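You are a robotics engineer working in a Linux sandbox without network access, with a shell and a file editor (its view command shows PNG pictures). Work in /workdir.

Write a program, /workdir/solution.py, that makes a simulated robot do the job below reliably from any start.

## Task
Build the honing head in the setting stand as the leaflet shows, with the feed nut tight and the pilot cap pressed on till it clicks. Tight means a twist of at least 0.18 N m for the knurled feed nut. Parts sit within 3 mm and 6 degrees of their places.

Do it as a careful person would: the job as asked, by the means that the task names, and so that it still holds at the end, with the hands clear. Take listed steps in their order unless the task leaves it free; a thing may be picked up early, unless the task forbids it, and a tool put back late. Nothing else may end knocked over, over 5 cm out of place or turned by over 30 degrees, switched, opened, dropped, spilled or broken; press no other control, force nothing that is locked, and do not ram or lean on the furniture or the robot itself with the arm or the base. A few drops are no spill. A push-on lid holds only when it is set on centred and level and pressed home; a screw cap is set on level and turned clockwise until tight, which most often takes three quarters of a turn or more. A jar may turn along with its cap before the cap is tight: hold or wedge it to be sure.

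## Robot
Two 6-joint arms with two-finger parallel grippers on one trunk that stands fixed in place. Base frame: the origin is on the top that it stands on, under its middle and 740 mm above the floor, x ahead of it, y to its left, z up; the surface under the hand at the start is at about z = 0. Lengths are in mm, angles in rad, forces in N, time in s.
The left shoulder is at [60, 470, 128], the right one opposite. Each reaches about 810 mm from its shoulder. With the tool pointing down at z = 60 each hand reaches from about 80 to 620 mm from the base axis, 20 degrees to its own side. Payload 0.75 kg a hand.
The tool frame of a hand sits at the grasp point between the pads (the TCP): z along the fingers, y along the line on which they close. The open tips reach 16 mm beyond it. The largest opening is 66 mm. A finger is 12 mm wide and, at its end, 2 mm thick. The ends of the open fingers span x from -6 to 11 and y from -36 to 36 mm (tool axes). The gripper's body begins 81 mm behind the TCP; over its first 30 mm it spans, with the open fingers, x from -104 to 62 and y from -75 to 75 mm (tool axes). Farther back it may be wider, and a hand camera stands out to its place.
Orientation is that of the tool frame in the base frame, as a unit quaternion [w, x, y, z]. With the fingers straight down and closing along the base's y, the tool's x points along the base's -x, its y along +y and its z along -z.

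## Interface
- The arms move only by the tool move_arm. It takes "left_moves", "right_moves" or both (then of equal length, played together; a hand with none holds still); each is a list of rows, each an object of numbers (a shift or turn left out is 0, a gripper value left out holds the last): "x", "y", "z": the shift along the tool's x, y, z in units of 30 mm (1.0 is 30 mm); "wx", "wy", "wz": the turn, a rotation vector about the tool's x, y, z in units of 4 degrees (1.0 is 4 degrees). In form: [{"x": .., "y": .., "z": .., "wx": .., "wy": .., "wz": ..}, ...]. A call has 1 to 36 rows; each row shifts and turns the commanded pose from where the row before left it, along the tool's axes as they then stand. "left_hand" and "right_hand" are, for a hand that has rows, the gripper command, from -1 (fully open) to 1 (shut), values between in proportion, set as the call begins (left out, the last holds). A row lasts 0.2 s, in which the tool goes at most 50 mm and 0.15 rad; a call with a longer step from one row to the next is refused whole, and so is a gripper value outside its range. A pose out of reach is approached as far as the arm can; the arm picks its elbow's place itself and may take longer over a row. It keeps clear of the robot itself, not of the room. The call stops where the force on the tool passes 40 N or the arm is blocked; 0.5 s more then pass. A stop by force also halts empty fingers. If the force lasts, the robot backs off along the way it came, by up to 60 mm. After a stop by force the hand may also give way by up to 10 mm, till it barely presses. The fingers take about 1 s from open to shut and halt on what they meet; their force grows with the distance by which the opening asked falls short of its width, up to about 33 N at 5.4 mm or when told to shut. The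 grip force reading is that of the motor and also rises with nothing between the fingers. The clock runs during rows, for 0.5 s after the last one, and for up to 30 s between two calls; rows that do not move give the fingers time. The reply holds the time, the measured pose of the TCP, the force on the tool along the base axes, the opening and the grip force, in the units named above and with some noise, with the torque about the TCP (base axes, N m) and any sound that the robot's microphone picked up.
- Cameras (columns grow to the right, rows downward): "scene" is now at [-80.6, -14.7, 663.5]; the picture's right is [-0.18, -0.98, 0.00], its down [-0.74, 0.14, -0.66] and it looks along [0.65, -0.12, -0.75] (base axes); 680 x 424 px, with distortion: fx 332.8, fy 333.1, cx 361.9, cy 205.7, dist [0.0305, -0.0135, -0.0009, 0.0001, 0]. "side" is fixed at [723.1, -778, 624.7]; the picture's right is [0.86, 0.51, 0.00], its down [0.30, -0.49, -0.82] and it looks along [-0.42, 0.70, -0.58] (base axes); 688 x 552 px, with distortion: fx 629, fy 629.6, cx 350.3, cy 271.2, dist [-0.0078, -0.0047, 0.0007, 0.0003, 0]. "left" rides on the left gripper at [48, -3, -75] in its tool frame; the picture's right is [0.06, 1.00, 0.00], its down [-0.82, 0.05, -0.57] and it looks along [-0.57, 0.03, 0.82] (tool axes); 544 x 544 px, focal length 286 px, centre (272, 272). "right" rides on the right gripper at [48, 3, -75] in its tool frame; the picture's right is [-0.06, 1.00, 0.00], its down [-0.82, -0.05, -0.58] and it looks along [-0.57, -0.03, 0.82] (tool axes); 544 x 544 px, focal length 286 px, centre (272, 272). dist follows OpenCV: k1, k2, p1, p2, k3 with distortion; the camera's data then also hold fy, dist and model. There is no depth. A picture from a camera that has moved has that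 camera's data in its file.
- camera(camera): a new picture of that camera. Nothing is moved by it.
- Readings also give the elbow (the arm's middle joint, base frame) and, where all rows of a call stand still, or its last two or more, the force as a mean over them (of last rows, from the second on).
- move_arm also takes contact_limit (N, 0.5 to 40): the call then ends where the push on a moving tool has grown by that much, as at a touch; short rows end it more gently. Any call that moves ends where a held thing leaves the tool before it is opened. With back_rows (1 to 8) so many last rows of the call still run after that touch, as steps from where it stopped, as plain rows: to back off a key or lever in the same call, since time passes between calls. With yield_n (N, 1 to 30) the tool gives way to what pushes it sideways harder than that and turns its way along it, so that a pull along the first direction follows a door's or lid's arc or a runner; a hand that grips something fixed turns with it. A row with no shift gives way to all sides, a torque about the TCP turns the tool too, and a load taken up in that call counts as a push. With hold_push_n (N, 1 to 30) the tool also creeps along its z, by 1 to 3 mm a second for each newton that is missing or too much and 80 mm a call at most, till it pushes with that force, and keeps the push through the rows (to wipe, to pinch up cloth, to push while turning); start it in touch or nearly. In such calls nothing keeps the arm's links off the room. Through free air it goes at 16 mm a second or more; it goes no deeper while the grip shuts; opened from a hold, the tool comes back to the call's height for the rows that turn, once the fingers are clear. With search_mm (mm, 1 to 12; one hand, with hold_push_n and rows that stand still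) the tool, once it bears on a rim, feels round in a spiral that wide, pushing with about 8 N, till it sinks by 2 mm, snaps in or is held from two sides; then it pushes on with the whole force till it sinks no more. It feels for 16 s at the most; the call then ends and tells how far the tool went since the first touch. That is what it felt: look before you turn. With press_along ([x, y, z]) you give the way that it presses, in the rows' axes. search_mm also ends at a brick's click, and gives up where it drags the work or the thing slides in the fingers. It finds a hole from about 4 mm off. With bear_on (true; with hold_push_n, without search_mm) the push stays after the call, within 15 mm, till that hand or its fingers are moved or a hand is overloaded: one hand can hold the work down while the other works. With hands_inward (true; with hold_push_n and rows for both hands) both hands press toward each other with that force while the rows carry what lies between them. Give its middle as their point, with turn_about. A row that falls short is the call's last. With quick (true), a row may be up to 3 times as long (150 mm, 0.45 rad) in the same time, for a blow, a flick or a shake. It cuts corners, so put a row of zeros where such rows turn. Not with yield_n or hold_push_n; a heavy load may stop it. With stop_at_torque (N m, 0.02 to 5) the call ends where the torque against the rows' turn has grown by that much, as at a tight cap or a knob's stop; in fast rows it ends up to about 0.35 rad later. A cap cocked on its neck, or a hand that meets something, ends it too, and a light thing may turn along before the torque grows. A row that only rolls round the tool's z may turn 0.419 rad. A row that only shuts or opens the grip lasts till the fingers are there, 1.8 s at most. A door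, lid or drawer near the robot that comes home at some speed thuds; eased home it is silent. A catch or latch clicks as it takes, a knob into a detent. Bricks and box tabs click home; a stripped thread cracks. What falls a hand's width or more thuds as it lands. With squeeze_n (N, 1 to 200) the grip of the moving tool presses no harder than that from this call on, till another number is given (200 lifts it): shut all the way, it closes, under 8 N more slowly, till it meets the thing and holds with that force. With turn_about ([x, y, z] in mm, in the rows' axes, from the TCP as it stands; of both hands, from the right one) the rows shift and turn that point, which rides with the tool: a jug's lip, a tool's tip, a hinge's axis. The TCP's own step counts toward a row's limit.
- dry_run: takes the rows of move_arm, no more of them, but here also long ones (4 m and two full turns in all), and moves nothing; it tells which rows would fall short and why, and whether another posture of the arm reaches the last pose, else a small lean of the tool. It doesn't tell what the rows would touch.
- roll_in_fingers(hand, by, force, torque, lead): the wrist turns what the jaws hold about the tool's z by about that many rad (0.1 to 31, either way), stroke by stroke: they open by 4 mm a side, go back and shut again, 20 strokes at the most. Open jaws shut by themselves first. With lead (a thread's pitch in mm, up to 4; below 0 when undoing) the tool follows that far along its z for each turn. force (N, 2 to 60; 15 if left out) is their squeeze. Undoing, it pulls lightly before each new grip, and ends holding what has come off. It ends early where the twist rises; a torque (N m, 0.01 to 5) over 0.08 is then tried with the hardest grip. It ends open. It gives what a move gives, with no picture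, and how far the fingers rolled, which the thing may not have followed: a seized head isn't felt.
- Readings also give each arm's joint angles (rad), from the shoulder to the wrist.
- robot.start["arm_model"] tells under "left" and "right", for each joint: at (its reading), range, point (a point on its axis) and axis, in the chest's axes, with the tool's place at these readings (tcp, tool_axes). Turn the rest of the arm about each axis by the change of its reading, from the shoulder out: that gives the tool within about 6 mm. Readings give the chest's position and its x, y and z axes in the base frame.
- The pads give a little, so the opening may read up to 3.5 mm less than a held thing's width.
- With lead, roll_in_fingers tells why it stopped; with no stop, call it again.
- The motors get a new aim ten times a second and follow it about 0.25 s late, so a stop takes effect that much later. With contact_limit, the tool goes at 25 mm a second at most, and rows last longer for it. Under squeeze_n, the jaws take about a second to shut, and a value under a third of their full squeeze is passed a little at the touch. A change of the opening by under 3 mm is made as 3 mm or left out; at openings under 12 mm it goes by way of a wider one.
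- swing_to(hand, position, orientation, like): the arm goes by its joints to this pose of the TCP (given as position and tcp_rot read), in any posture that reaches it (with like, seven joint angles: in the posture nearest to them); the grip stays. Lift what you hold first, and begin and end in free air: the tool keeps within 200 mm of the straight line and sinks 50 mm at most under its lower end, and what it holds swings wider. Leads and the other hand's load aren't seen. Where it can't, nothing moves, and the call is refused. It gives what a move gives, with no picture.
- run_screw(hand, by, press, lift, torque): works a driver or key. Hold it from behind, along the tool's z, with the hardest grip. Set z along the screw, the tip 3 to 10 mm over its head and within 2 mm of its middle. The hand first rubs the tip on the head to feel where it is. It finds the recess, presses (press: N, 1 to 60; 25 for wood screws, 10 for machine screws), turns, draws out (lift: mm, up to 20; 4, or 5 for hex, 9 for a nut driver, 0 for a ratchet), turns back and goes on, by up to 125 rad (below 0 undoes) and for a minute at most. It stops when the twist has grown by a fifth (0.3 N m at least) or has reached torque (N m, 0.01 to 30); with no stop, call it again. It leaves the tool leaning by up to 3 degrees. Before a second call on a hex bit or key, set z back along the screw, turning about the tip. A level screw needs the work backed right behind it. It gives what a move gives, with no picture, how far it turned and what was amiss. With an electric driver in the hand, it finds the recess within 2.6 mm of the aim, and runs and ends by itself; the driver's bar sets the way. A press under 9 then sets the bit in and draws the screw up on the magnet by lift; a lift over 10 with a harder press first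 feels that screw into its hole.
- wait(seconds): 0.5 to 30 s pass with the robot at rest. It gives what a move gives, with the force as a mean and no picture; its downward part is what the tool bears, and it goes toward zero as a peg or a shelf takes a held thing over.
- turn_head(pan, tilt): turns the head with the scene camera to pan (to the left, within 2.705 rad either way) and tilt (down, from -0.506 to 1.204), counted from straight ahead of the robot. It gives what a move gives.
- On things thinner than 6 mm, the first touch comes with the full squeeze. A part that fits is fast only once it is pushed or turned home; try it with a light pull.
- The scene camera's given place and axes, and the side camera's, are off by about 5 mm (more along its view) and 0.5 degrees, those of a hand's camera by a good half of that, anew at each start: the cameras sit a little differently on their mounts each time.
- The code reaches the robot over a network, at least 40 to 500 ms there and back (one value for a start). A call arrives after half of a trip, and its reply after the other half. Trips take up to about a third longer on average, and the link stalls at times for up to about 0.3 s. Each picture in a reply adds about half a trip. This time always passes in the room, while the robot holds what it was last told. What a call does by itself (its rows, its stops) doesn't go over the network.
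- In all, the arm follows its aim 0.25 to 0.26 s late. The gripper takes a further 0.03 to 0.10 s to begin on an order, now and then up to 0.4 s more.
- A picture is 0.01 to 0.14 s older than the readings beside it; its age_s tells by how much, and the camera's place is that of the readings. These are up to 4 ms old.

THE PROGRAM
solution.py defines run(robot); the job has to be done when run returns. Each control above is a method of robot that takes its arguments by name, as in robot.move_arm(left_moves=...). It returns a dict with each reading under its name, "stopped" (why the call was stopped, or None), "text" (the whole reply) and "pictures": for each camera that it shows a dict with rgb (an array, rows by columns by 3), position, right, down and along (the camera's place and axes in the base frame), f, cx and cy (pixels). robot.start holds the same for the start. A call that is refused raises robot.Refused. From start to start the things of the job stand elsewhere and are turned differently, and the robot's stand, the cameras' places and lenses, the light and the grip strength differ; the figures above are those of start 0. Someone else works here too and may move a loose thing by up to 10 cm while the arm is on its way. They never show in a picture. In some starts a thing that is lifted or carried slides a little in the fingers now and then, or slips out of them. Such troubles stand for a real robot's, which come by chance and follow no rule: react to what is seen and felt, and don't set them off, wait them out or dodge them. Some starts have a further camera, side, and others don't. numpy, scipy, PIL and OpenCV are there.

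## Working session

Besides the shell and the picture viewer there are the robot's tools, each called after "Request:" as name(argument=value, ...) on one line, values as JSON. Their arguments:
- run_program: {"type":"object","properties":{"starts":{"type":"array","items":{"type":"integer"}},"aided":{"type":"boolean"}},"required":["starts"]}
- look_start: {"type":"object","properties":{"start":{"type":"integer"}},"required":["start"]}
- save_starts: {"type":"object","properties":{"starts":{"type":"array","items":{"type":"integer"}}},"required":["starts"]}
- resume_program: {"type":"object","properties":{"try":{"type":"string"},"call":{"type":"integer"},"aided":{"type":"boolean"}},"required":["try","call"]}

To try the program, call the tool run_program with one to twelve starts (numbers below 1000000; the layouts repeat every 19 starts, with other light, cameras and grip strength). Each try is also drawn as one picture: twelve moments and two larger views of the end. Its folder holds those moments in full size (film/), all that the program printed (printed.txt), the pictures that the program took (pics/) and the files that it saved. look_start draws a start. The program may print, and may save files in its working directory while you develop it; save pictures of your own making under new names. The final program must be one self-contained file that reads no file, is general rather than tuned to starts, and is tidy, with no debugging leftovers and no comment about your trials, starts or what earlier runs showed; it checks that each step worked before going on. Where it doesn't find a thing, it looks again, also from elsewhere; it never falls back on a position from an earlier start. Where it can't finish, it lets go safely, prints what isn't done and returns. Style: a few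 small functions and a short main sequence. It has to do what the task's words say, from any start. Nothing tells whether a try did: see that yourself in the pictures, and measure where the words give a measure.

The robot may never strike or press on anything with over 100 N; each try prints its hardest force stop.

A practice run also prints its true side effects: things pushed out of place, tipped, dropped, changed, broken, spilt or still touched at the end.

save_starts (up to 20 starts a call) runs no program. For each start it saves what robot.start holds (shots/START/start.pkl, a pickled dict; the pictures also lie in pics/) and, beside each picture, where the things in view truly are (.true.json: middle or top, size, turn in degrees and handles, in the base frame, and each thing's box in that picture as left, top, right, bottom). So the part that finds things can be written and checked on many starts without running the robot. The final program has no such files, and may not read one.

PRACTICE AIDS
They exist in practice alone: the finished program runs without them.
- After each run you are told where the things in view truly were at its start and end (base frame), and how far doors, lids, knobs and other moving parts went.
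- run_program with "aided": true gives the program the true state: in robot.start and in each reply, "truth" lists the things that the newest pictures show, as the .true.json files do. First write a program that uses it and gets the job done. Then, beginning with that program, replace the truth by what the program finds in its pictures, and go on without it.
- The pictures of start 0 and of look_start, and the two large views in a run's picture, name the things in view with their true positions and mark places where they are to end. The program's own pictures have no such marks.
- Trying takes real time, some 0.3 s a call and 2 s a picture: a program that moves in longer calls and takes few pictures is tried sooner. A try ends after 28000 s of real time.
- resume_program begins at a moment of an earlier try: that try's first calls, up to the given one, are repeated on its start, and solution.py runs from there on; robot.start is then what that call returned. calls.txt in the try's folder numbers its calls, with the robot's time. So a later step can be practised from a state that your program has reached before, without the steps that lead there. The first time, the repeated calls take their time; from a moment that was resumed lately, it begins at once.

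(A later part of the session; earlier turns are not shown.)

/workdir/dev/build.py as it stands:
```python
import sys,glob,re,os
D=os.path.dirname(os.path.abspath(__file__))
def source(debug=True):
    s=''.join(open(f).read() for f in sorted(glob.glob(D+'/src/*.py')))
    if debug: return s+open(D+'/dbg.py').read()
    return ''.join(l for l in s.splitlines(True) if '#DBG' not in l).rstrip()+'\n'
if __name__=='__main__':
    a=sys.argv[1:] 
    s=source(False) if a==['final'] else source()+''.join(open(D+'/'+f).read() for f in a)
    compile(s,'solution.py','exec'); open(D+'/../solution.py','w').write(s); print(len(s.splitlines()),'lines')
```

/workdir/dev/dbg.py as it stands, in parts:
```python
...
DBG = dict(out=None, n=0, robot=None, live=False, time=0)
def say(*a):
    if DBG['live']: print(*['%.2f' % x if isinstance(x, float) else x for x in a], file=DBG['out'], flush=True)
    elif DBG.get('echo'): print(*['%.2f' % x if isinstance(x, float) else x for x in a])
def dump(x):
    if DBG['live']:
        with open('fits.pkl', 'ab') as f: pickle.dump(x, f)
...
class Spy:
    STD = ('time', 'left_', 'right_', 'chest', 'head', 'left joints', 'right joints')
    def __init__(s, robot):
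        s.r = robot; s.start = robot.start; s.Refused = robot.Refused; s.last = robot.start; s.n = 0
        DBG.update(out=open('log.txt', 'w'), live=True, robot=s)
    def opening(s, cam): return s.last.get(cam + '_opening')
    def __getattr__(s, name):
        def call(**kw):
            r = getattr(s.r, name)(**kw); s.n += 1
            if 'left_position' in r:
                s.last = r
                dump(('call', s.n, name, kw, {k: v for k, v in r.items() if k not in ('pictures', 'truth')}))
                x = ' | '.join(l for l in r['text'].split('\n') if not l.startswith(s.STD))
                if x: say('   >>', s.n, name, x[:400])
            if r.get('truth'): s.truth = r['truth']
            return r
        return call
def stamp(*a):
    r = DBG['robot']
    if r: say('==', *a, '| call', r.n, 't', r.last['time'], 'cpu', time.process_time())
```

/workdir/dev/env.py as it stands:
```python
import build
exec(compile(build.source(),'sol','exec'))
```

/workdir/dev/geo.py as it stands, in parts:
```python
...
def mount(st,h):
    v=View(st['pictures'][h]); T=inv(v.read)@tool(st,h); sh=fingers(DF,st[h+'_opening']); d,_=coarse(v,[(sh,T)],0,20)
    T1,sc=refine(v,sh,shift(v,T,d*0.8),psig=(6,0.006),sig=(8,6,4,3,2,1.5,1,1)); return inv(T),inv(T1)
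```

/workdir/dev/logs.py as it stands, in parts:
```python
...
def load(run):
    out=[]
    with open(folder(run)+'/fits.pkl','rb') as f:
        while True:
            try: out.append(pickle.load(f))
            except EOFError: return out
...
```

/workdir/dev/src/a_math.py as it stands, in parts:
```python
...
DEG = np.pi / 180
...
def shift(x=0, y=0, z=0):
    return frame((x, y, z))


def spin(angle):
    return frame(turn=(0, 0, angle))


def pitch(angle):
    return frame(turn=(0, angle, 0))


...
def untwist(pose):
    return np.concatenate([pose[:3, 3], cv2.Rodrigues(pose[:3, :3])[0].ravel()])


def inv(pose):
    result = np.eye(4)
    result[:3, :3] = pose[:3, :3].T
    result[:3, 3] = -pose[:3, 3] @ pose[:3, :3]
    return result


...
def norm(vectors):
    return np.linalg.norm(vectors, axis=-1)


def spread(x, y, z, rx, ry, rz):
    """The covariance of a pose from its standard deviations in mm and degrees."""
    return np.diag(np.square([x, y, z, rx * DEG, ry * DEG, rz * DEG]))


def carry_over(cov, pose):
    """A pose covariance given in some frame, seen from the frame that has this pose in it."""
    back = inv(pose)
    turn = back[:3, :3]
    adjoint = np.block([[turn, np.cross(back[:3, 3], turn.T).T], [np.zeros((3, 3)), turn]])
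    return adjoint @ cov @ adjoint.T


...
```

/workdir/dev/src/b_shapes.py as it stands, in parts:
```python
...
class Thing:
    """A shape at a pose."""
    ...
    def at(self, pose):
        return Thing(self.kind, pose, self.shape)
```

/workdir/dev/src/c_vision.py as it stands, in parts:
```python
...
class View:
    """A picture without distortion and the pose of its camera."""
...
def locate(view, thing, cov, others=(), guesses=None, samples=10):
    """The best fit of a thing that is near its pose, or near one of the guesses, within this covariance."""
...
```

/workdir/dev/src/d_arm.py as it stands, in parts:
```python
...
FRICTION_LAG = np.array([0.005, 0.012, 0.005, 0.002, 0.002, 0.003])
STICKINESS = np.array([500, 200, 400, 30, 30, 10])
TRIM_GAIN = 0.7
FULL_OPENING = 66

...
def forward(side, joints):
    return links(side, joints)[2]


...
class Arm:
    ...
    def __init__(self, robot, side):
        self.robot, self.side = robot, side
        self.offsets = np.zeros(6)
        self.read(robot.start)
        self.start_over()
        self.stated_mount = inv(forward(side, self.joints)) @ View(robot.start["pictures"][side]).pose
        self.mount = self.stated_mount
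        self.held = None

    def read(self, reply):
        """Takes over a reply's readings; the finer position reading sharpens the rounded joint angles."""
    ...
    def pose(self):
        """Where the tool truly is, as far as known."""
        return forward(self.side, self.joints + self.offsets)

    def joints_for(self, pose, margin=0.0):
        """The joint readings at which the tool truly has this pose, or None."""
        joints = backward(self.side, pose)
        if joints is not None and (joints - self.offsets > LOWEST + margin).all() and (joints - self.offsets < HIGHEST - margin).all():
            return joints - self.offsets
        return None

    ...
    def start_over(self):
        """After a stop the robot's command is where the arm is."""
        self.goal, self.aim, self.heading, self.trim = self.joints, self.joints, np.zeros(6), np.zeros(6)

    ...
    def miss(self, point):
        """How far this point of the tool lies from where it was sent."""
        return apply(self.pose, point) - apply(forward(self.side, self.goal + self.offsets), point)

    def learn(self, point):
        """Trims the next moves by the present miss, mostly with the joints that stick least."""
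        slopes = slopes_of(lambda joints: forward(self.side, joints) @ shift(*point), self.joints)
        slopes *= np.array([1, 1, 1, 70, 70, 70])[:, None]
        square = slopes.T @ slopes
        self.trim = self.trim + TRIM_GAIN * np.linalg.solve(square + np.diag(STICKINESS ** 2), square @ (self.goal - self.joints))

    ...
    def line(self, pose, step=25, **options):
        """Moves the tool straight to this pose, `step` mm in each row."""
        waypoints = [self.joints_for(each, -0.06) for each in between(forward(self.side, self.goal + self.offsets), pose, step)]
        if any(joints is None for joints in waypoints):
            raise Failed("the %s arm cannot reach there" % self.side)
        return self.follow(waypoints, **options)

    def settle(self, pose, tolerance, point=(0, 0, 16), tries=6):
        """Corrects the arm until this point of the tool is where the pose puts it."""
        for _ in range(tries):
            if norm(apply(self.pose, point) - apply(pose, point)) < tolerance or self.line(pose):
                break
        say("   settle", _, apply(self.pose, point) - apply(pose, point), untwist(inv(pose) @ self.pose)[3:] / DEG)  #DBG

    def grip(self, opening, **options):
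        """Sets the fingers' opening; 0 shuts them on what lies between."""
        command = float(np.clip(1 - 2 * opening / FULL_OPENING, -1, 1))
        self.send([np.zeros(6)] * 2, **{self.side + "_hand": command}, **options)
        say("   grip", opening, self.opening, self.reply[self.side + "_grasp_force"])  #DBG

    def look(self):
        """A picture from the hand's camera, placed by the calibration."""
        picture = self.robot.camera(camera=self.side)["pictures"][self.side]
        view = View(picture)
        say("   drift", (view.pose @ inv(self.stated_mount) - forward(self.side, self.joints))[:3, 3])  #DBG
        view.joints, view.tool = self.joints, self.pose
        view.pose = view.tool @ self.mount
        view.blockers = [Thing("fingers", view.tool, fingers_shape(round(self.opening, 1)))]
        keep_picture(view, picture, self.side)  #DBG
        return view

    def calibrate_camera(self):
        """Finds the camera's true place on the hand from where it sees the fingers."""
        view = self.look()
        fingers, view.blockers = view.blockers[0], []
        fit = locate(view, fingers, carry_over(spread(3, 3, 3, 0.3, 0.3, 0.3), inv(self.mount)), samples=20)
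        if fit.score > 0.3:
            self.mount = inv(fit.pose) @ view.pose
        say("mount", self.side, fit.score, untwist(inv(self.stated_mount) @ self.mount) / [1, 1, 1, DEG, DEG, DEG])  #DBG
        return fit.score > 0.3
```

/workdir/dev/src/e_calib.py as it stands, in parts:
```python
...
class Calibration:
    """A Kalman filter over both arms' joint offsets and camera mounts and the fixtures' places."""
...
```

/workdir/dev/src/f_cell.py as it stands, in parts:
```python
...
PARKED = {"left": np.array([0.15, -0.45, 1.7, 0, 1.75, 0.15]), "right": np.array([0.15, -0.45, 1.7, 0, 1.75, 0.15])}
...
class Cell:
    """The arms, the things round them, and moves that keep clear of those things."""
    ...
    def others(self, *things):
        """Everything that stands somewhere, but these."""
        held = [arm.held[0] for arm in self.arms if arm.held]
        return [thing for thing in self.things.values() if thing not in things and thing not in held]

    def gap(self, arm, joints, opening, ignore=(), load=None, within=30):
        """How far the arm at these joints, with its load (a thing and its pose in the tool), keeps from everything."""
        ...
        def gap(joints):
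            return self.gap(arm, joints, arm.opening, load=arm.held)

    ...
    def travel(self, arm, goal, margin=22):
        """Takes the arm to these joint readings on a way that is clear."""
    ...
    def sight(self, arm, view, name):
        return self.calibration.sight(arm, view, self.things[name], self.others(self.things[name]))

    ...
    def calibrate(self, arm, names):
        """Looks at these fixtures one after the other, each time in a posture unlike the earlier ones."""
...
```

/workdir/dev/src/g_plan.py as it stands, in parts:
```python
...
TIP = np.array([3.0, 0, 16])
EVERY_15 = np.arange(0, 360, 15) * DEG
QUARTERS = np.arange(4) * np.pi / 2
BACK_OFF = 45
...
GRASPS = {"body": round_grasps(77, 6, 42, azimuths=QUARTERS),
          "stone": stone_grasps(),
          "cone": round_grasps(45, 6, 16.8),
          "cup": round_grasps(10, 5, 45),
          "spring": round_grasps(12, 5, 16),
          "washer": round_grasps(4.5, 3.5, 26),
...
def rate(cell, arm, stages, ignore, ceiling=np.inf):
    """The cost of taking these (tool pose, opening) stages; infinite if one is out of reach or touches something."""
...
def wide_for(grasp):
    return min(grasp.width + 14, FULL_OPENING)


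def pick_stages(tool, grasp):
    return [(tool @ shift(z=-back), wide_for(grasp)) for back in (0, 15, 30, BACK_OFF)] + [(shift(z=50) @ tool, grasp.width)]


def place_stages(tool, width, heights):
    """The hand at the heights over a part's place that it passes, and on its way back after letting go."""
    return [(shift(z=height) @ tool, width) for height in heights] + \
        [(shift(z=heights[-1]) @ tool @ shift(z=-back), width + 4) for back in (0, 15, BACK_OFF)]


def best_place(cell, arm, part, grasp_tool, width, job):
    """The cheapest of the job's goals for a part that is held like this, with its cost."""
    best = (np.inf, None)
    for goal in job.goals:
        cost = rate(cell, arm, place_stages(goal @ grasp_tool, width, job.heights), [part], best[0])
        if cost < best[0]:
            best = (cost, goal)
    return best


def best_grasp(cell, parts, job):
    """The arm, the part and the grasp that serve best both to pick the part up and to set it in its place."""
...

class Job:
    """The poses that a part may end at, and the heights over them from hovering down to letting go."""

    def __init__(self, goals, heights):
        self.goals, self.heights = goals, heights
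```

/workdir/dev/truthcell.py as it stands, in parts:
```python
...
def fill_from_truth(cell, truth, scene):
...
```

View /workdir/pics/m1.png

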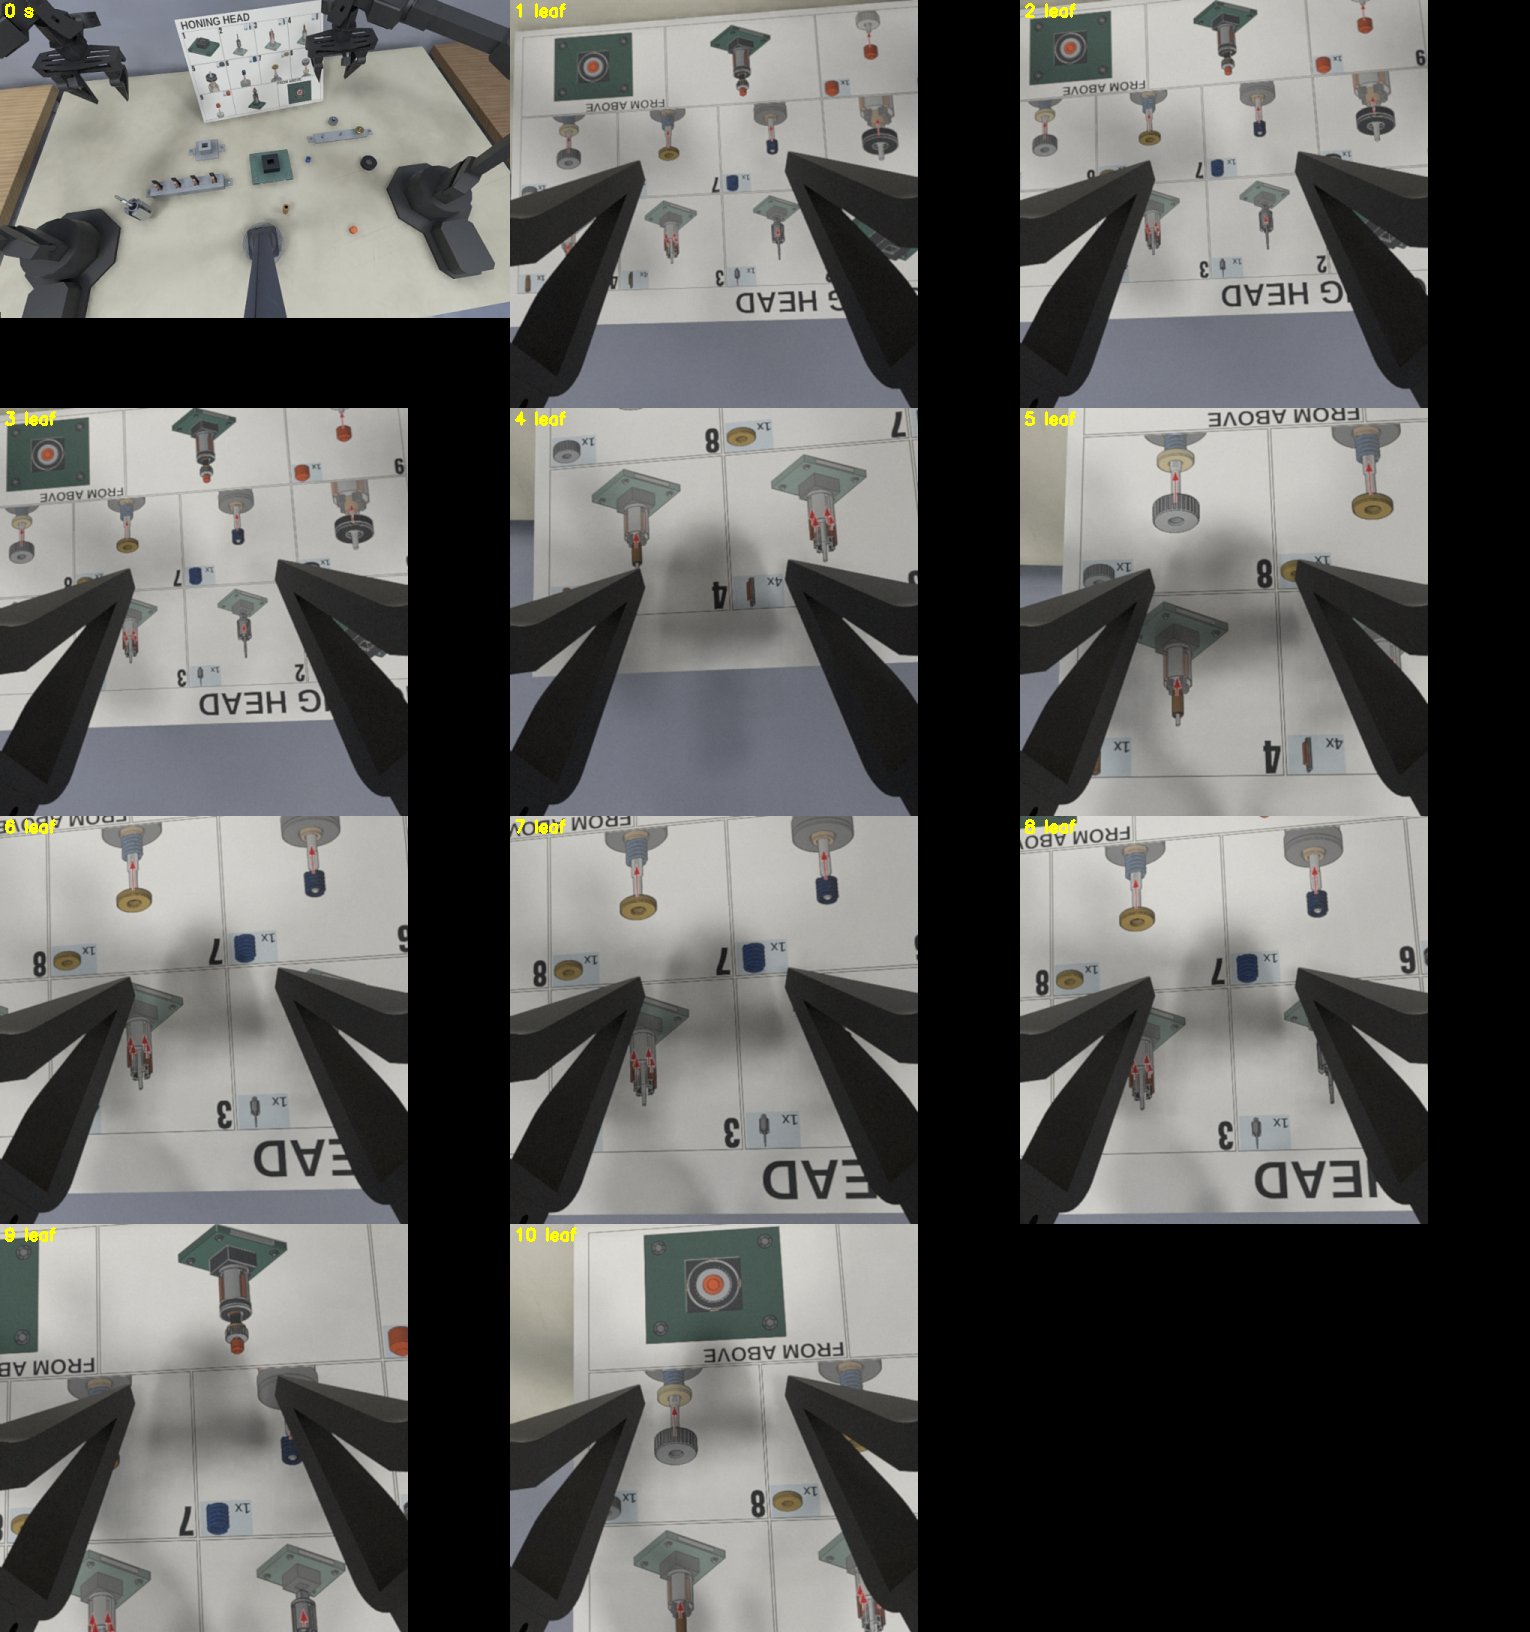

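```bash
cd /workdir/dev; python3 - <<'E'
s=open('src/d_arm.py').read()
s=s.replace("STICKINESS = np.array([500, 200, 400, 30, 30, 10])\nTRIM_GAIN = 0.7\n","STICKINESS = np.array([800, 200, 600, 30, 30, 10])\n")
s=s.replace("TRIM_GAIN * np","0.7 * np")
s=s.replace('''        self.stated_mount = inv(forward(side, self.joints)) @ View(robot.start["pictures"][side]).pose
        self.mount = self.stated_mount
        self.held = None
''','''        self.mount = self.held = None
''')
a=s.index('    def settle('); b=s.index('    def grip(')
s=s[:a]+'''    def glide(self, pose, point, step=10, tolerance=np.inf, **options):
        """Moves straight to the pose, trimmed by the last miss, and again while the point misses sideways."""
        for _ in range(5):
            self.learn(point)
            stop = self.line(pose, step, **options)
            say("   glide", self.miss(point), self.reply[self.side + "_ft_force"])  #DBG
            if stop or norm(self.miss(point) * (1, 1, 0.4)) < tolerance:
                break
        return stop

    def swing(self, joints):
        """Goes to these joint readings from any posture, on a way of the robot's own choice."""
        tool = forward(self.side, joints)
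        self.read(self.robot.swing_to(hand=self.side, position=tool[:3, 3].tolist(), like=np.insert(joints, 2, 0).tolist(),
                                      orientation=np.roll(Rotation.from_matrix(tool[:3, :3]).as_quat(), 1).tolist()))
        self.start_over()
        if not self.reply["stopped"]:
            self.goal = self.aim = joints

'''+s[b:]
s=s.replace('''        say("   drift", (view.pose @ inv(self.stated_mount) - forward(self.side, self.joints))[:3, 3])  #DBG
        view.joints, view.tool = self.joints, self.pose
''','''        view.joints, view.tool = self.joints, self.pose
        if self.mount is None:
            self.mount = inv(view.tool) @ view.pose
''')
s=s.replace('''untwist(inv(self.stated_mount) @ self.mount) / [1, 1, 1, DEG, DEG, DEG])''','''self.mount[:3, 3])''')
open('src/d_arm.py','w').write(s)

s=open('src/g_plan.py').read()
s=s.replace('''def best_place(cell, arm, part, grasp_tool, width, job):
    """The cheapest of the job's goals for a part that is held like this, with its cost."""
    best = (np.inf, None)
    for goal in job.goals:
        cost = rate(cell, arm, place_stages(goal @ grasp_tool, width, job.heights), [part], best[0])
        if cost < best[0]:
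            best = (cost, goal)
    return best
''','''def best_place(cell, arm, part, grasp_tool, width, job):
    """The cheapest of the job's seats for a part that is held like this, with its cost."""
    best = (np.inf, None)
    for seat in job.seats:
        cost = rate(cell, arm, place_stages(job.anchor.pose @ seat @ grasp_tool, width, job.heights), [part], best[0])
        if cost < best[0]:
            best = (cost, seat)
    return best
''')
a=s.index('class Job:')
s=s[:a]+'''class Job:
    """The poses on an anchor that a part may end at, and the heights over them where it hovers, enters and is let go."""

    def __init__(self, anchor, seats, hover, entry, release):
        self.anchor, self.seats, self.hover, self.entry, self.release = anchor, seats, hover, entry, release
        self.heights = np.linspace(hover, release, 5)
'''
open('src/g_plan.py','w').write(s)

s=open('dbg.py').read()
s=s.replace("'left joints', 'right joints')","'left joints', 'right joints', 'stops so far')")
s+='''def checkpoint(cell, name):
    r = DBG['robot']
    if not r: return
    stamp(name)
    for o in [cell, *cell.arms]: o.robot = None
    import sys
    state = dict(things={k: (t.kind, t.pose) for k, t in cell.things.items()},
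                 arms=[{k: v for k, v in a.__dict__.items() if k not in ('held', 'reply', 'robot')} for a in cell.arms],
                 held=[a.held and ([k for k, t in cell.things.items() if t is a.held[0]][0], a.held[1]) for a in cell.arms],
                 cal={k: v for k, v in cell.calibration.__dict__.items() if k not in ('arms', 'fixtures')}, call=r.n, last={k: v for k, v in r.last.items() if k != 'pictures'})
    for o in [cell, *cell.arms]: o.robot = r
    pickle.dump(state, open('cp_%s.pkl' % name.replace(' ', '_'), 'wb'))
def restore(robot, path):
    s = pickle.load(open(path, 'rb')); robot.start = robot.last = s['last']; robot.n = s['call']; cell = Cell(robot)
    cell.things = {k: Thing(*v) for k, v in s['things'].items()}
    for a, d, h in zip(cell.arms, s['arms'], s['held']): a.__dict__.update(d); a.held = h and (cell.things[h[0]], h[1])
    cell.calibration = Calibration(cell.arms, [cell.things['stand'], cell.things['rack']]); cell.calibration.__dict__.update(s['cal'])
    return cell
def truth(name):
    r = DBG['robot']
    if r and hasattr(r, 'truth'): say('   TRUTH', name, [(t['centre'], t['yaw'], t['tilt']) for t in r.truth if name in t['name']])
'''
open('dbg.py','w').write(s)
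E
cat > x3.py <<'E'
def in_hand(cell, arm, k=1):
    part, T = arm.held
    view = cell.look(arm); view.blockers.pop()
    cov = carry_over(spread(1.5*k, 0.6, 1.5*k, 1.5, 3*k, 1.5), inv(shift(*TIP)) @ T)
    fit = locate(view, part.at(view.tool @ T), cov, cell.others())
    new = inv(view.tool) @ fit.pose
    d = untwist(new @ inv(T)); say('   inhand', float(fit.score), d[:3], d[3:] / DEG)
    if fit.score > 0.25: arm.held = (part, new)
    view.blockers.append(part.at(view.tool @ arm.held[1]))
    return view
def pick(cell, parts, job, guesses=None):
    arm, part, grasp = best_grasp(cell, parts, job)
    arm.grip(wide_for(grasp))
    cell.travel(arm, arm.joints_for(part.pose @ grasp.tool @ shift(z=-BACK_OFF)))
    view = cell.look(arm)
    cov = spread(4, 4, 0.3, 0.2, 0.2, 0.01) + carry_over(view.doubt, inv(view.pose) @ part.pose)
    if guesses:
        cov = cov + spread(0, 0, 2, 8, 8, 0)
        part.pose = locate(view, part, cov, cell.others(part), guesses).pose
        say('tilted', part.pose[:3, 2], part.pose[:3, 3]); truth(part.kind)
        arm, part, grasp = best_grasp(cell, parts, job)
        cell.travel(arm, arm.joints_for(part.pose @ grasp.tool @ shift(z=-BACK_OFF)))
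        view = cell.look(arm)
    fit = locate(view, part, cov, cell.others(part))
    if not guesses: fit.pose[:3, :3] = part.pose[:3, :3]
    part.pose = fit.pose
    tool = part.pose @ grasp.tool
    arm.glide(tool @ shift(z=-22), TIP, 12)
    arm.glide(tool @ shift(z=-12), TIP, 10, 1.5)
    arm.glide(tool, TIP, 7, 1.0)
    cell.look(arm)
    arm.grip(0)
    arm.held = (part, inv(arm.pose) @ part.pose)
    in_hand(cell, arm)
    arm.line(shift(z=55) @ arm.pose, 12)
    in_hand(cell, arm)
    return arm, part, grasp
def see_body(cell, arm, view, k=1):
    body = cell.things['body']; cell.sight(arm, view, 'stand')
    cov = spread(0.5*k, 0.5*k, 0.5, 0.5*k, 0.5*k, 1*k) + carry_over(view.doubt, inv(view.pose) @ body.pose)
    fit = locate(view, body, cov, cell.others(body))
    d = untwist(inv(cell.things['stand'].pose) @ fit.pose); say('   body in stand', d[:3], d[3:] / DEG)
    if fit.score > 0.35: body.pose = fit.pose
def put(cell, arm, job, width):
    part = arm.held[0]
    seat = best_place(cell, arm, part, inv(arm.held[1]), width, job)[1]
    def over(z): return shift(z=z) @ job.anchor.pose @ seat @ inv(arm.held[1])
    cell.travel(arm, arm.joints_for(over(job.hover)))
    see_body(cell, arm, in_hand(cell, arm, 0.5))
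    arm.glide(over(job.entry + 10), arm.held[1][:3, 3])
    see_body(cell, arm, in_hand(cell, arm, 0.3))
    arm.glide(over(job.entry + 4), arm.held[1][:3, 3], 5, 0.8)
    truth(part.kind)
    z = job.entry + 4
    while z > job.release:
        z -= 5
        arm.glide(over(z), arm.held[1][:3, 3], 5)
        say('   z', z, 'foot over body', (inv(job.anchor.pose) @ arm.pose @ arm.held[1])[:3, 3])
        if arm.miss(arm.held[1][:3, 3])[2] > 4: break
    in_hand(cell, arm); truth(part.kind)
def let_go(cell, arm, width):
    part, T = arm.held; part.pose = arm.pose @ T
    arm.line(arm.pose)
    arm.grip(min(width + 8, 66)); arm.held = None
    cell.look(arm); truth(part.kind)
    arm.line(shift(z=190 - arm.pose[2, 3]) @ arm.pose, 15)
    view = cell.look(arm); truth(part.kind)
    part.pose = locate(view, part, spread(1, 1, 4, 1, 1, 0.01), cell.others(part)).pose
    say('   seated', (inv(cell.things['body'].pose) @ part.pose)[:3, 3])
E
cat > x3a.py <<'E'
def run(robot):
    robot = Spy(robot); robot.n = 242; cell = Cell(robot); T = cell.things
    st = pickle.load(open('/workdir/shots/16/start.pkl', 'rb'))
    import json
    fill_from_truth(cell, json.load(open('/workdir/shots/16/pics/000_scene.true.json'))['things'], st['pictures']['scene'])
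    T['stand'].pose = shift(270, -50, 0); T['body'].pose = shift(270, -50, 16)
    for i in range(4): T['stone %d' % i].pose = T['body'].pose @ spin(QUARTERS[i]) @ shift(17.6, 0, 32.5)
    left, right = cell.arms
    left.line(shift(z=70) @ left.pose); left.grip(66)
    for arm in cell.arms: arm.swing(PARKED[arm.side]); say('parked', arm.joints)
    for arm in cell.arms: arm.calibrate_camera()
    cell.calibration = Calibration(cell.arms, [T['stand'], T['rack']])
    cell.calibrate(right, ['stand'] * 3); checkpoint(cell, 'right done')
    cell.arms = [right, left]; cell.calibration.arms = [left, right]
    for name, foot in (('cone', 50), ('cup', 82), ('spring', 98), ('washer', 112)):
        job = Job(T['body'], [shift(z=foot) @ spin(a) for a in EVERY_15], 156 - foot + 25, 156 - foot, -4)
        guesses = None
        if name == 'washer':
            guesses = [shift(353, -334, 16) @ spin(a) @ pitch(36 * DEG) @ shift(z=-3) for a in EVERY_15[::2]]
        left_reach = left.joints_for; left.joints_for = lambda *a: None
        arm, part, grasp = pick(cell, [T[name]], job, guesses); stamp(name + ' picked')
        put(cell, arm, job, grasp.width); let_go(cell, arm, grasp.width)
        del left.joints_for
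        cell.arms = [left, right]; checkpoint(cell, name + ' placed')
E
python3 build.py truthcell.py x3.py x3a.py; ls ../shots/16/pics
```

```text
1137 lines
000_left.json
000_left.png
000_left.true.json
000_right.json
000_right.png
000_right.true.json
000_scene.json
000_scene.png
000_scene.true.json
000_side.json
000_side.png
000_side.true.json
```

Request:
resume_program(try="009_start16", call=242, aided=true)

```text
start 16: the program crashed; ended at 333 s after 12 calls; force stops 1, the hardest at 41 N; side effects: none; picture: runs/011_start16/film.png
truly, at the start (base frame, mm): head body middle [433.0, 20.0, 78.0], turned 67.0 degrees; honing stone middle [240.0, 265.0, 37.0], turned -180.0 degrees; honing stone middle [240.0, 215.0, 37.0], turned -180.0 degrees; honing stone middle [240.0, 165.0, 37.0], turned -180.0 degrees; honing stone middle [240.0, 115.0, 37.0], turned -180.0 degrees; expander cone middle [268.0, -346.0, 25.0], turned 142.0 degrees; retaining cup middle [243.0, -151.0, 8.0], turned 123.0 degrees; feed spring middle [178.0, -56.0, 9.0], turned 172.0 degrees; thrust washer middle [353.0, -334.0, 16.0], turned -94.0 degrees; knurled feed nut middle [207.0, -242.0, 7.0], turned 16.0 degrees; pilot cap middle [398.0, -227.0, 9.0], turned -76.0 degrees; leaflet middle [595.0, -31.0, 133.0], turned -93.0 degrees
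truly, at the end (base frame, mm): head body middle [270.0, -50.0, 94.0], turned 0.0 degrees; honing stone middle [288.0, -50.0, 79.0], turned 0.0 degrees; honing stone middle [252.0, -49.0, 79.0], turned -180.0 degrees; honing stone middle [270.0, -68.0, 79.0], turned -92.0 degrees; honing stone middle [270.0, -32.0, 79.0], turned 90.0 degrees; expander cone middle [268.0, -346.0, 25.0], turned 142.0 degrees; retaining cup middle [243.0, -151.0, 8.0], turned 123.0 degrees; feed spring middle [178.0, -56.0, 9.0], turned 172.0 degrees; thrust washer middle [353.0, -334.0, 16.0], turned -94.0 degrees; knurled feed nut middle [207.0, -242.0, 7.0], turned 16.0 degrees; pilot cap middle [398.0, -227.0, 9.0], turned -76.0 degrees; leaflet middle [595.0, -31.0, 133.0], turned -93.0 degrees
Traceback (most recent call last):
  File "solution.py", line 1134, in run
    arm, part, grasp = pick(cell, [T[name]], job, guesses); stamp(name + ' picked')
                       ~~~~^^^^^^^^^^^^^^^^^^^^^^^^^^^^^^^
  File "solution.py", line 1056, in pick
    arm, part, grasp = best_grasp(cell, parts, job)
                       ~~~~~~~~~~^^^^^^^^^^^^^^^^^^
  File "solution.py", line 954, in best_grasp
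    raise Failed("no grasp fits the " + parts[0].kind)
<run_path>.Failed: no grasp fits the cone
```

```bash
cd /workdir/dev; cat ../runs/011_start16/log.txt | cut -c1-200; sed -i "s/('cone', 50)/('cone', 56)/; s/('cup', 82)/('cup', 86)/; s/('spring', 98)/('spring', 104)/; s/('washer', 112)/('washer', 120)/" x3a.py; python3 build.py truthcell.py x3.py x3a.py
```

```text
   grip 66 65.90 0.00
parked [ 0.16 -0.44  1.7  -0.01  1.75  0.16]
parked [ 0.14 -0.45  1.71  0.01  1.75  0.15]
   fit #1 fingers 0.82 192 [-2.    1.35  1.85] [ 0.1  -0.09  0.08]
mount left 0.82 [ 49.87  -4.19 -77.04]
   fit #2 fingers 0.83 192 [-0.59  2.62  0.82] [ 0.02  0.01 -0.12]
mount right 0.83 [ 47.69   0.15 -76.32]
   travel right 16 2 [ 1.11  0.36  1.32 -0.    1.46  0.06]
   fit #3 stand 0.62 326 [ 0.71 -9.54 -2.16] [-1.66  1.03  3.79]
   sight stand 2.16
   travel right 5 0 [ 1.12 -0.16  1.97 -0.04  0.93  0.05]
   fit #4 stand 0.63 290 [ 0.25 -0.01 -0.98] [-0.4  -0.63 -0.22]
   sight stand 1.06
   travel right 17 2 [ 1.26  0.69  0.83 -0.27  1.88 -0.94]
   fit #5 stand 0.69 299 [-0.35 -0.48 -0.69] [0.11 0.29 0.19]
   sight stand 0.60
== right done | call 254 t 332.20 cpu 2.20
1137 lines
```

Request:
resume_program(try="009_start16", call=242, aided=true)

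```text
start 16: the program crashed; ended at 333 s after 12 calls; force stops 0; side effects: none; picture: runs/012_start16/film.png
truly, at the start (base frame, mm): head body middle [433.0, 20.0, 78.0], turned 67.0 degrees; honing stone middle [240.0, 265.0, 37.0], turned -180.0 degrees; honing stone middle [240.0, 215.0, 37.0], turned -180.0 degrees; honing stone middle [240.0, 165.0, 37.0], turned -180.0 degrees; honing stone middle [240.0, 115.0, 37.0], turned -180.0 degrees; expander cone middle [268.0, -346.0, 25.0], turned 142.0 degrees; retaining cup middle [243.0, -151.0, 8.0], turned 123.0 degrees; feed spring middle [178.0, -56.0, 9.0], turned 172.0 degrees; thrust washer middle [353.0, -334.0, 16.0], turned -94.0 degrees; knurled feed nut middle [207.0, -242.0, 7.0], turned 16.0 degrees; pilot cap middle [398.0, -227.0, 9.0], turned -76.0 degrees; leaflet middle [595.0, -31.0, 133.0], turned -93.0 degrees
truly, at the end (base frame, mm): head body middle [270.0, -50.0, 94.0], turned 0.0 degrees; honing stone middle [288.0, -50.0, 79.0], turned 0.0 degrees; honing stone middle [252.0, -49.0, 79.0], turned -180.0 degrees; honing stone middle [270.0, -68.0, 79.0], turned -92.0 degrees; honing stone middle [270.0, -32.0, 79.0], turned 90.0 degrees; expander cone middle [268.0, -346.0, 25.0], turned 142.0 degrees; retaining cup middle [243.0, -151.0, 8.0], turned 123.0 degrees; feed spring middle [178.0, -56.0, 9.0], turned 172.0 degrees; thrust washer middle [353.0, -334.0, 16.0], turned -94.0 degrees; knurled feed nut middle [207.0, -242.0, 7.0], turned 16.0 degrees; pilot cap middle [398.0, -227.0, 9.0], turned -76.0 degrees; leaflet middle [595.0, -31.0, 133.0], turned -93.0 degrees
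Traceback (most recent call last):
  File "solution.py", line 1134, in run
    arm, part, grasp = pick(cell, [T[name]], job, guesses); stamp(name + ' picked')
                       ~~~~^^^^^^^^^^^^^^^^^^^^^^^^^^^^^^^
  File "solution.py", line 1056, in pick
    arm, part, grasp = best_grasp(cell, parts, job)
                       ~~~~~~~~~~^^^^^^^^^^^^^^^^^^
  File "solution.py", line 954, in best_grasp
    raise Failed("no grasp fits the " + parts[0].kind)
<run_path>.Failed: no grasp fits the cone
```

```bash
cd /workdir/dev; cat > q8.py <<'E'
from env import *
class R: pass
cell=restore(R(),'../runs/012_start16/cp_right_done.pkl'); T=cell.things; left,right=cell.arms
foot=56; job = Job(T['body'], [shift(z=foot) @ spin(a) for a in EVERY_15], 156 - foot + 25, 156 - foot, -4)
g=GRASPS['cone'][0]
for a in EVERY_15[::3]:
    st=place_stages(T['body'].pose@shift(z=foot)@spin(a)@g.tool,g.width,job.heights)
    qs=[right.joints_for(t,0.02) for t,_ in st]
    print(round(a/DEG),[None if q is None else round(cell.gap(right,q,o,[T['cone']]),1) for q,(t,o) in zip(qs,st)])
print(T['cone'].pose, right.offsets)
for g in GRASPS['cone'][::24]:
    st=pick_stages(T['cone'].pose@g.tool,g); qs=[right.joints_for(t,0.02) for t,_ in st]
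    print([None if q is None else round(cell.gap(right,q,o,[T['cone']]),1) for q,(t,o) in zip(qs,st)])
print(best_grasp(cell,[T['cone']],job))
E
OMP_NUM_THREADS=1 python3 q8.py
```

```text
0 [30, 30, np.float64(5.5), np.float64(4.6), np.float64(0.5), np.float64(-0.0), np.float64(6.7), np.float64(6.6)]
45 [30, 30, np.float64(5.5), np.float64(4.6), np.float64(0.5), np.float64(-0.8), np.float64(6.7), np.float64(6.6)]
90 [30, 30, np.float64(5.5), np.float64(4.6), np.float64(0.5), np.float64(-0.0), np.float64(6.7), np.float64(6.6)]
135 [30, 30, np.float64(5.5), np.float64(4.6), np.float64(0.5), np.float64(-0.8), np.float64(6.7), np.float64(6.6)]
180 [30, 30, np.float64(5.5), np.float64(4.6), np.float64(0.5), np.float64(-0.0), np.float64(6.7), np.float64(6.6)]
225 [30, 30, np.float64(5.5), np.float64(4.6), np.float64(0.5), np.float64(-0.8), np.float64(6.7), np.float64(6.6)]
270 [30, 30, np.float64(5.5), np.float64(4.6), np.float64(0.5), np.float64(-0.0), np.float64(6.7), np.float64(6.6)]
315 [30, 30, np.float64(5.5), np.float64(4.6), np.float64(0.5), np.float64(-0.8), np.float64(6.7), np.float64(6.6)]
[[  -0.79   -0.62    0.    268.  ]
 [   0.62   -0.79    0.   -346.  ]
 [   0.      0.      1.      0.  ]
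 [   0.      0.      0.      1.  ]] [ 0.   -0.   -0.   -0.   -0.03  0.06]
[30, 30, 30, 30, 30]
[30, 30, 30, 30, 30]
[30, 30, 30, 30, 30]
[30, 30, 30, 30, 30]
[30, 30, 30, 30, 30]
[30, 30, 30, 30, 30]
[30, 30, 30, 30, 30]
[30, 30, 30, 30, 30]Traceback (most recent call last):
  File "/workdir/dev/q8.py", line 14, in <module>
    print(best_grasp(cell,[T['cone']],job))
          ~~~~~~~~~~^^^^^^^^^^^^^^^^^^^^^^
  File "sol", line 954, in best_grasp
env.Failed: no grasp fits the cone
```

```bash
cd /workdir/dev; cat > x3a.py <<'E'
def run(robot):
    robot = Spy(robot); cell = restore(robot, '/workdir/runs/012_start16/cp_right_done.pkl'); T = cell.things
    left, right = cell.arms
    for name, foot in (('cone', 66), ('cup', 88), ('spring', 104), ('washer', 120)):
        job = Job(T['body'], [shift(z=foot) @ spin(a) for a in EVERY_15], 156 - foot + 25, 156 - foot, -4)
        guesses = None
        if name == 'washer':
            guesses = [shift(353, -334, 16) @ spin(a) @ pitch(36 * DEG) @ shift(z=-3) for a in EVERY_15[::2]]
        left.joints_for = lambda *a: None
        arm, part, grasp = pick(cell, [T[name]], job, guesses); stamp(name + ' picked')
        put(cell, arm, job, grasp.width); let_go(cell, arm, grasp.width)
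        del left.joints_for
        checkpoint(cell, name + ' placed')
E
python3 build.py truthcell.py x3.py x3a.py; tail -3 ../runs/012_start16/calls.txt
```

```text
1126 lines
252 327.4 s camera
253 332.4 s move_arm
254 332.7 s camera
```

Request:
resume_program(try="012_start16", call=254, aided=true)

```text
start 16: the program crashed; ended at 454 s after 97 calls; force stops 0; side effects: head spring is still touched; picture: runs/013_start16/film.png
truly, at the start (base frame, mm): head body middle [433.0, 20.0, 78.0], turned 67.0 degrees; honing stone middle [240.0, 265.0, 37.0], turned -180.0 degrees; honing stone middle [240.0, 215.0, 37.0], turned -180.0 degrees; honing stone middle [240.0, 165.0, 37.0], turned -180.0 degrees; honing stone middle [240.0, 115.0, 37.0], turned -180.0 degrees; expander cone middle [268.0, -346.0, 25.0], turned 142.0 degrees; retaining cup middle [243.0, -151.0, 8.0], turned 123.0 degrees; feed spring middle [178.0, -56.0, 9.0], turned 172.0 degrees; thrust washer middle [353.0, -334.0, 16.0], turned -94.0 degrees; knurled feed nut middle [207.0, -242.0, 7.0], turned 16.0 degrees; pilot cap middle [398.0, -227.0, 9.0], turned -76.0 degrees; leaflet middle [595.0, -31.0, 133.0], turned -93.0 degrees
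truly, at the end (base frame, mm): head body middle [270.0, -50.0, 94.0], turned 0.0 degrees; honing stone middle [288.0, -50.0, 79.0], turned 0.0 degrees; honing stone middle [252.0, -50.0, 79.0], turned 180.0 degrees; honing stone middle [270.0, -68.0, 79.0], turned -92.0 degrees; honing stone middle [270.0, -33.0, 79.0], turned 90.0 degrees; expander cone middle [270.0, -50.0, 95.0], turned 180.0 degrees; retaining cup middle [269.0, -50.0, 108.0], turned 134.0 degrees; feed spring middle [178.0, -59.0, 62.0], turned 171.0 degrees; thrust washer middle [353.0, -334.0, 16.0], turned -94.0 degrees; knurled feed nut middle [207.0, -242.0, 7.0], turned 16.0 degrees; pilot cap middle [398.0, -227.0, 9.0], turned -76.0 degrees; leaflet middle [595.0, -31.0, 133.0], turned -93.0 degrees
Traceback (most recent call last):
  File "solution.py", line 1124, in run
    put(cell, arm, job, grasp.width); let_go(cell, arm, grasp.width)
    ~~~^^^^^^^^^^^^^^^^^^^^^^^^^^^^^
  File "solution.py", line 1092, in put
    cell.travel(arm, arm.joints_for(over(job.hover)))
                                    ~~~~^^^^^^^^^^^
  File "solution.py", line 1091, in over
    def over(z): return shift(z=z) @ job.anchor.pose @ seat @ inv(arm.held[1])
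                        ~~~~~~~~~~~~~~~~~~~~~~~~~~~~~^~~~~~
ValueError: matmul: Input operand 1 does not have enough dimensions (has 0, gufunc core with signature (n?,k),(k,m?)->(n?,m?) requires 1)
```

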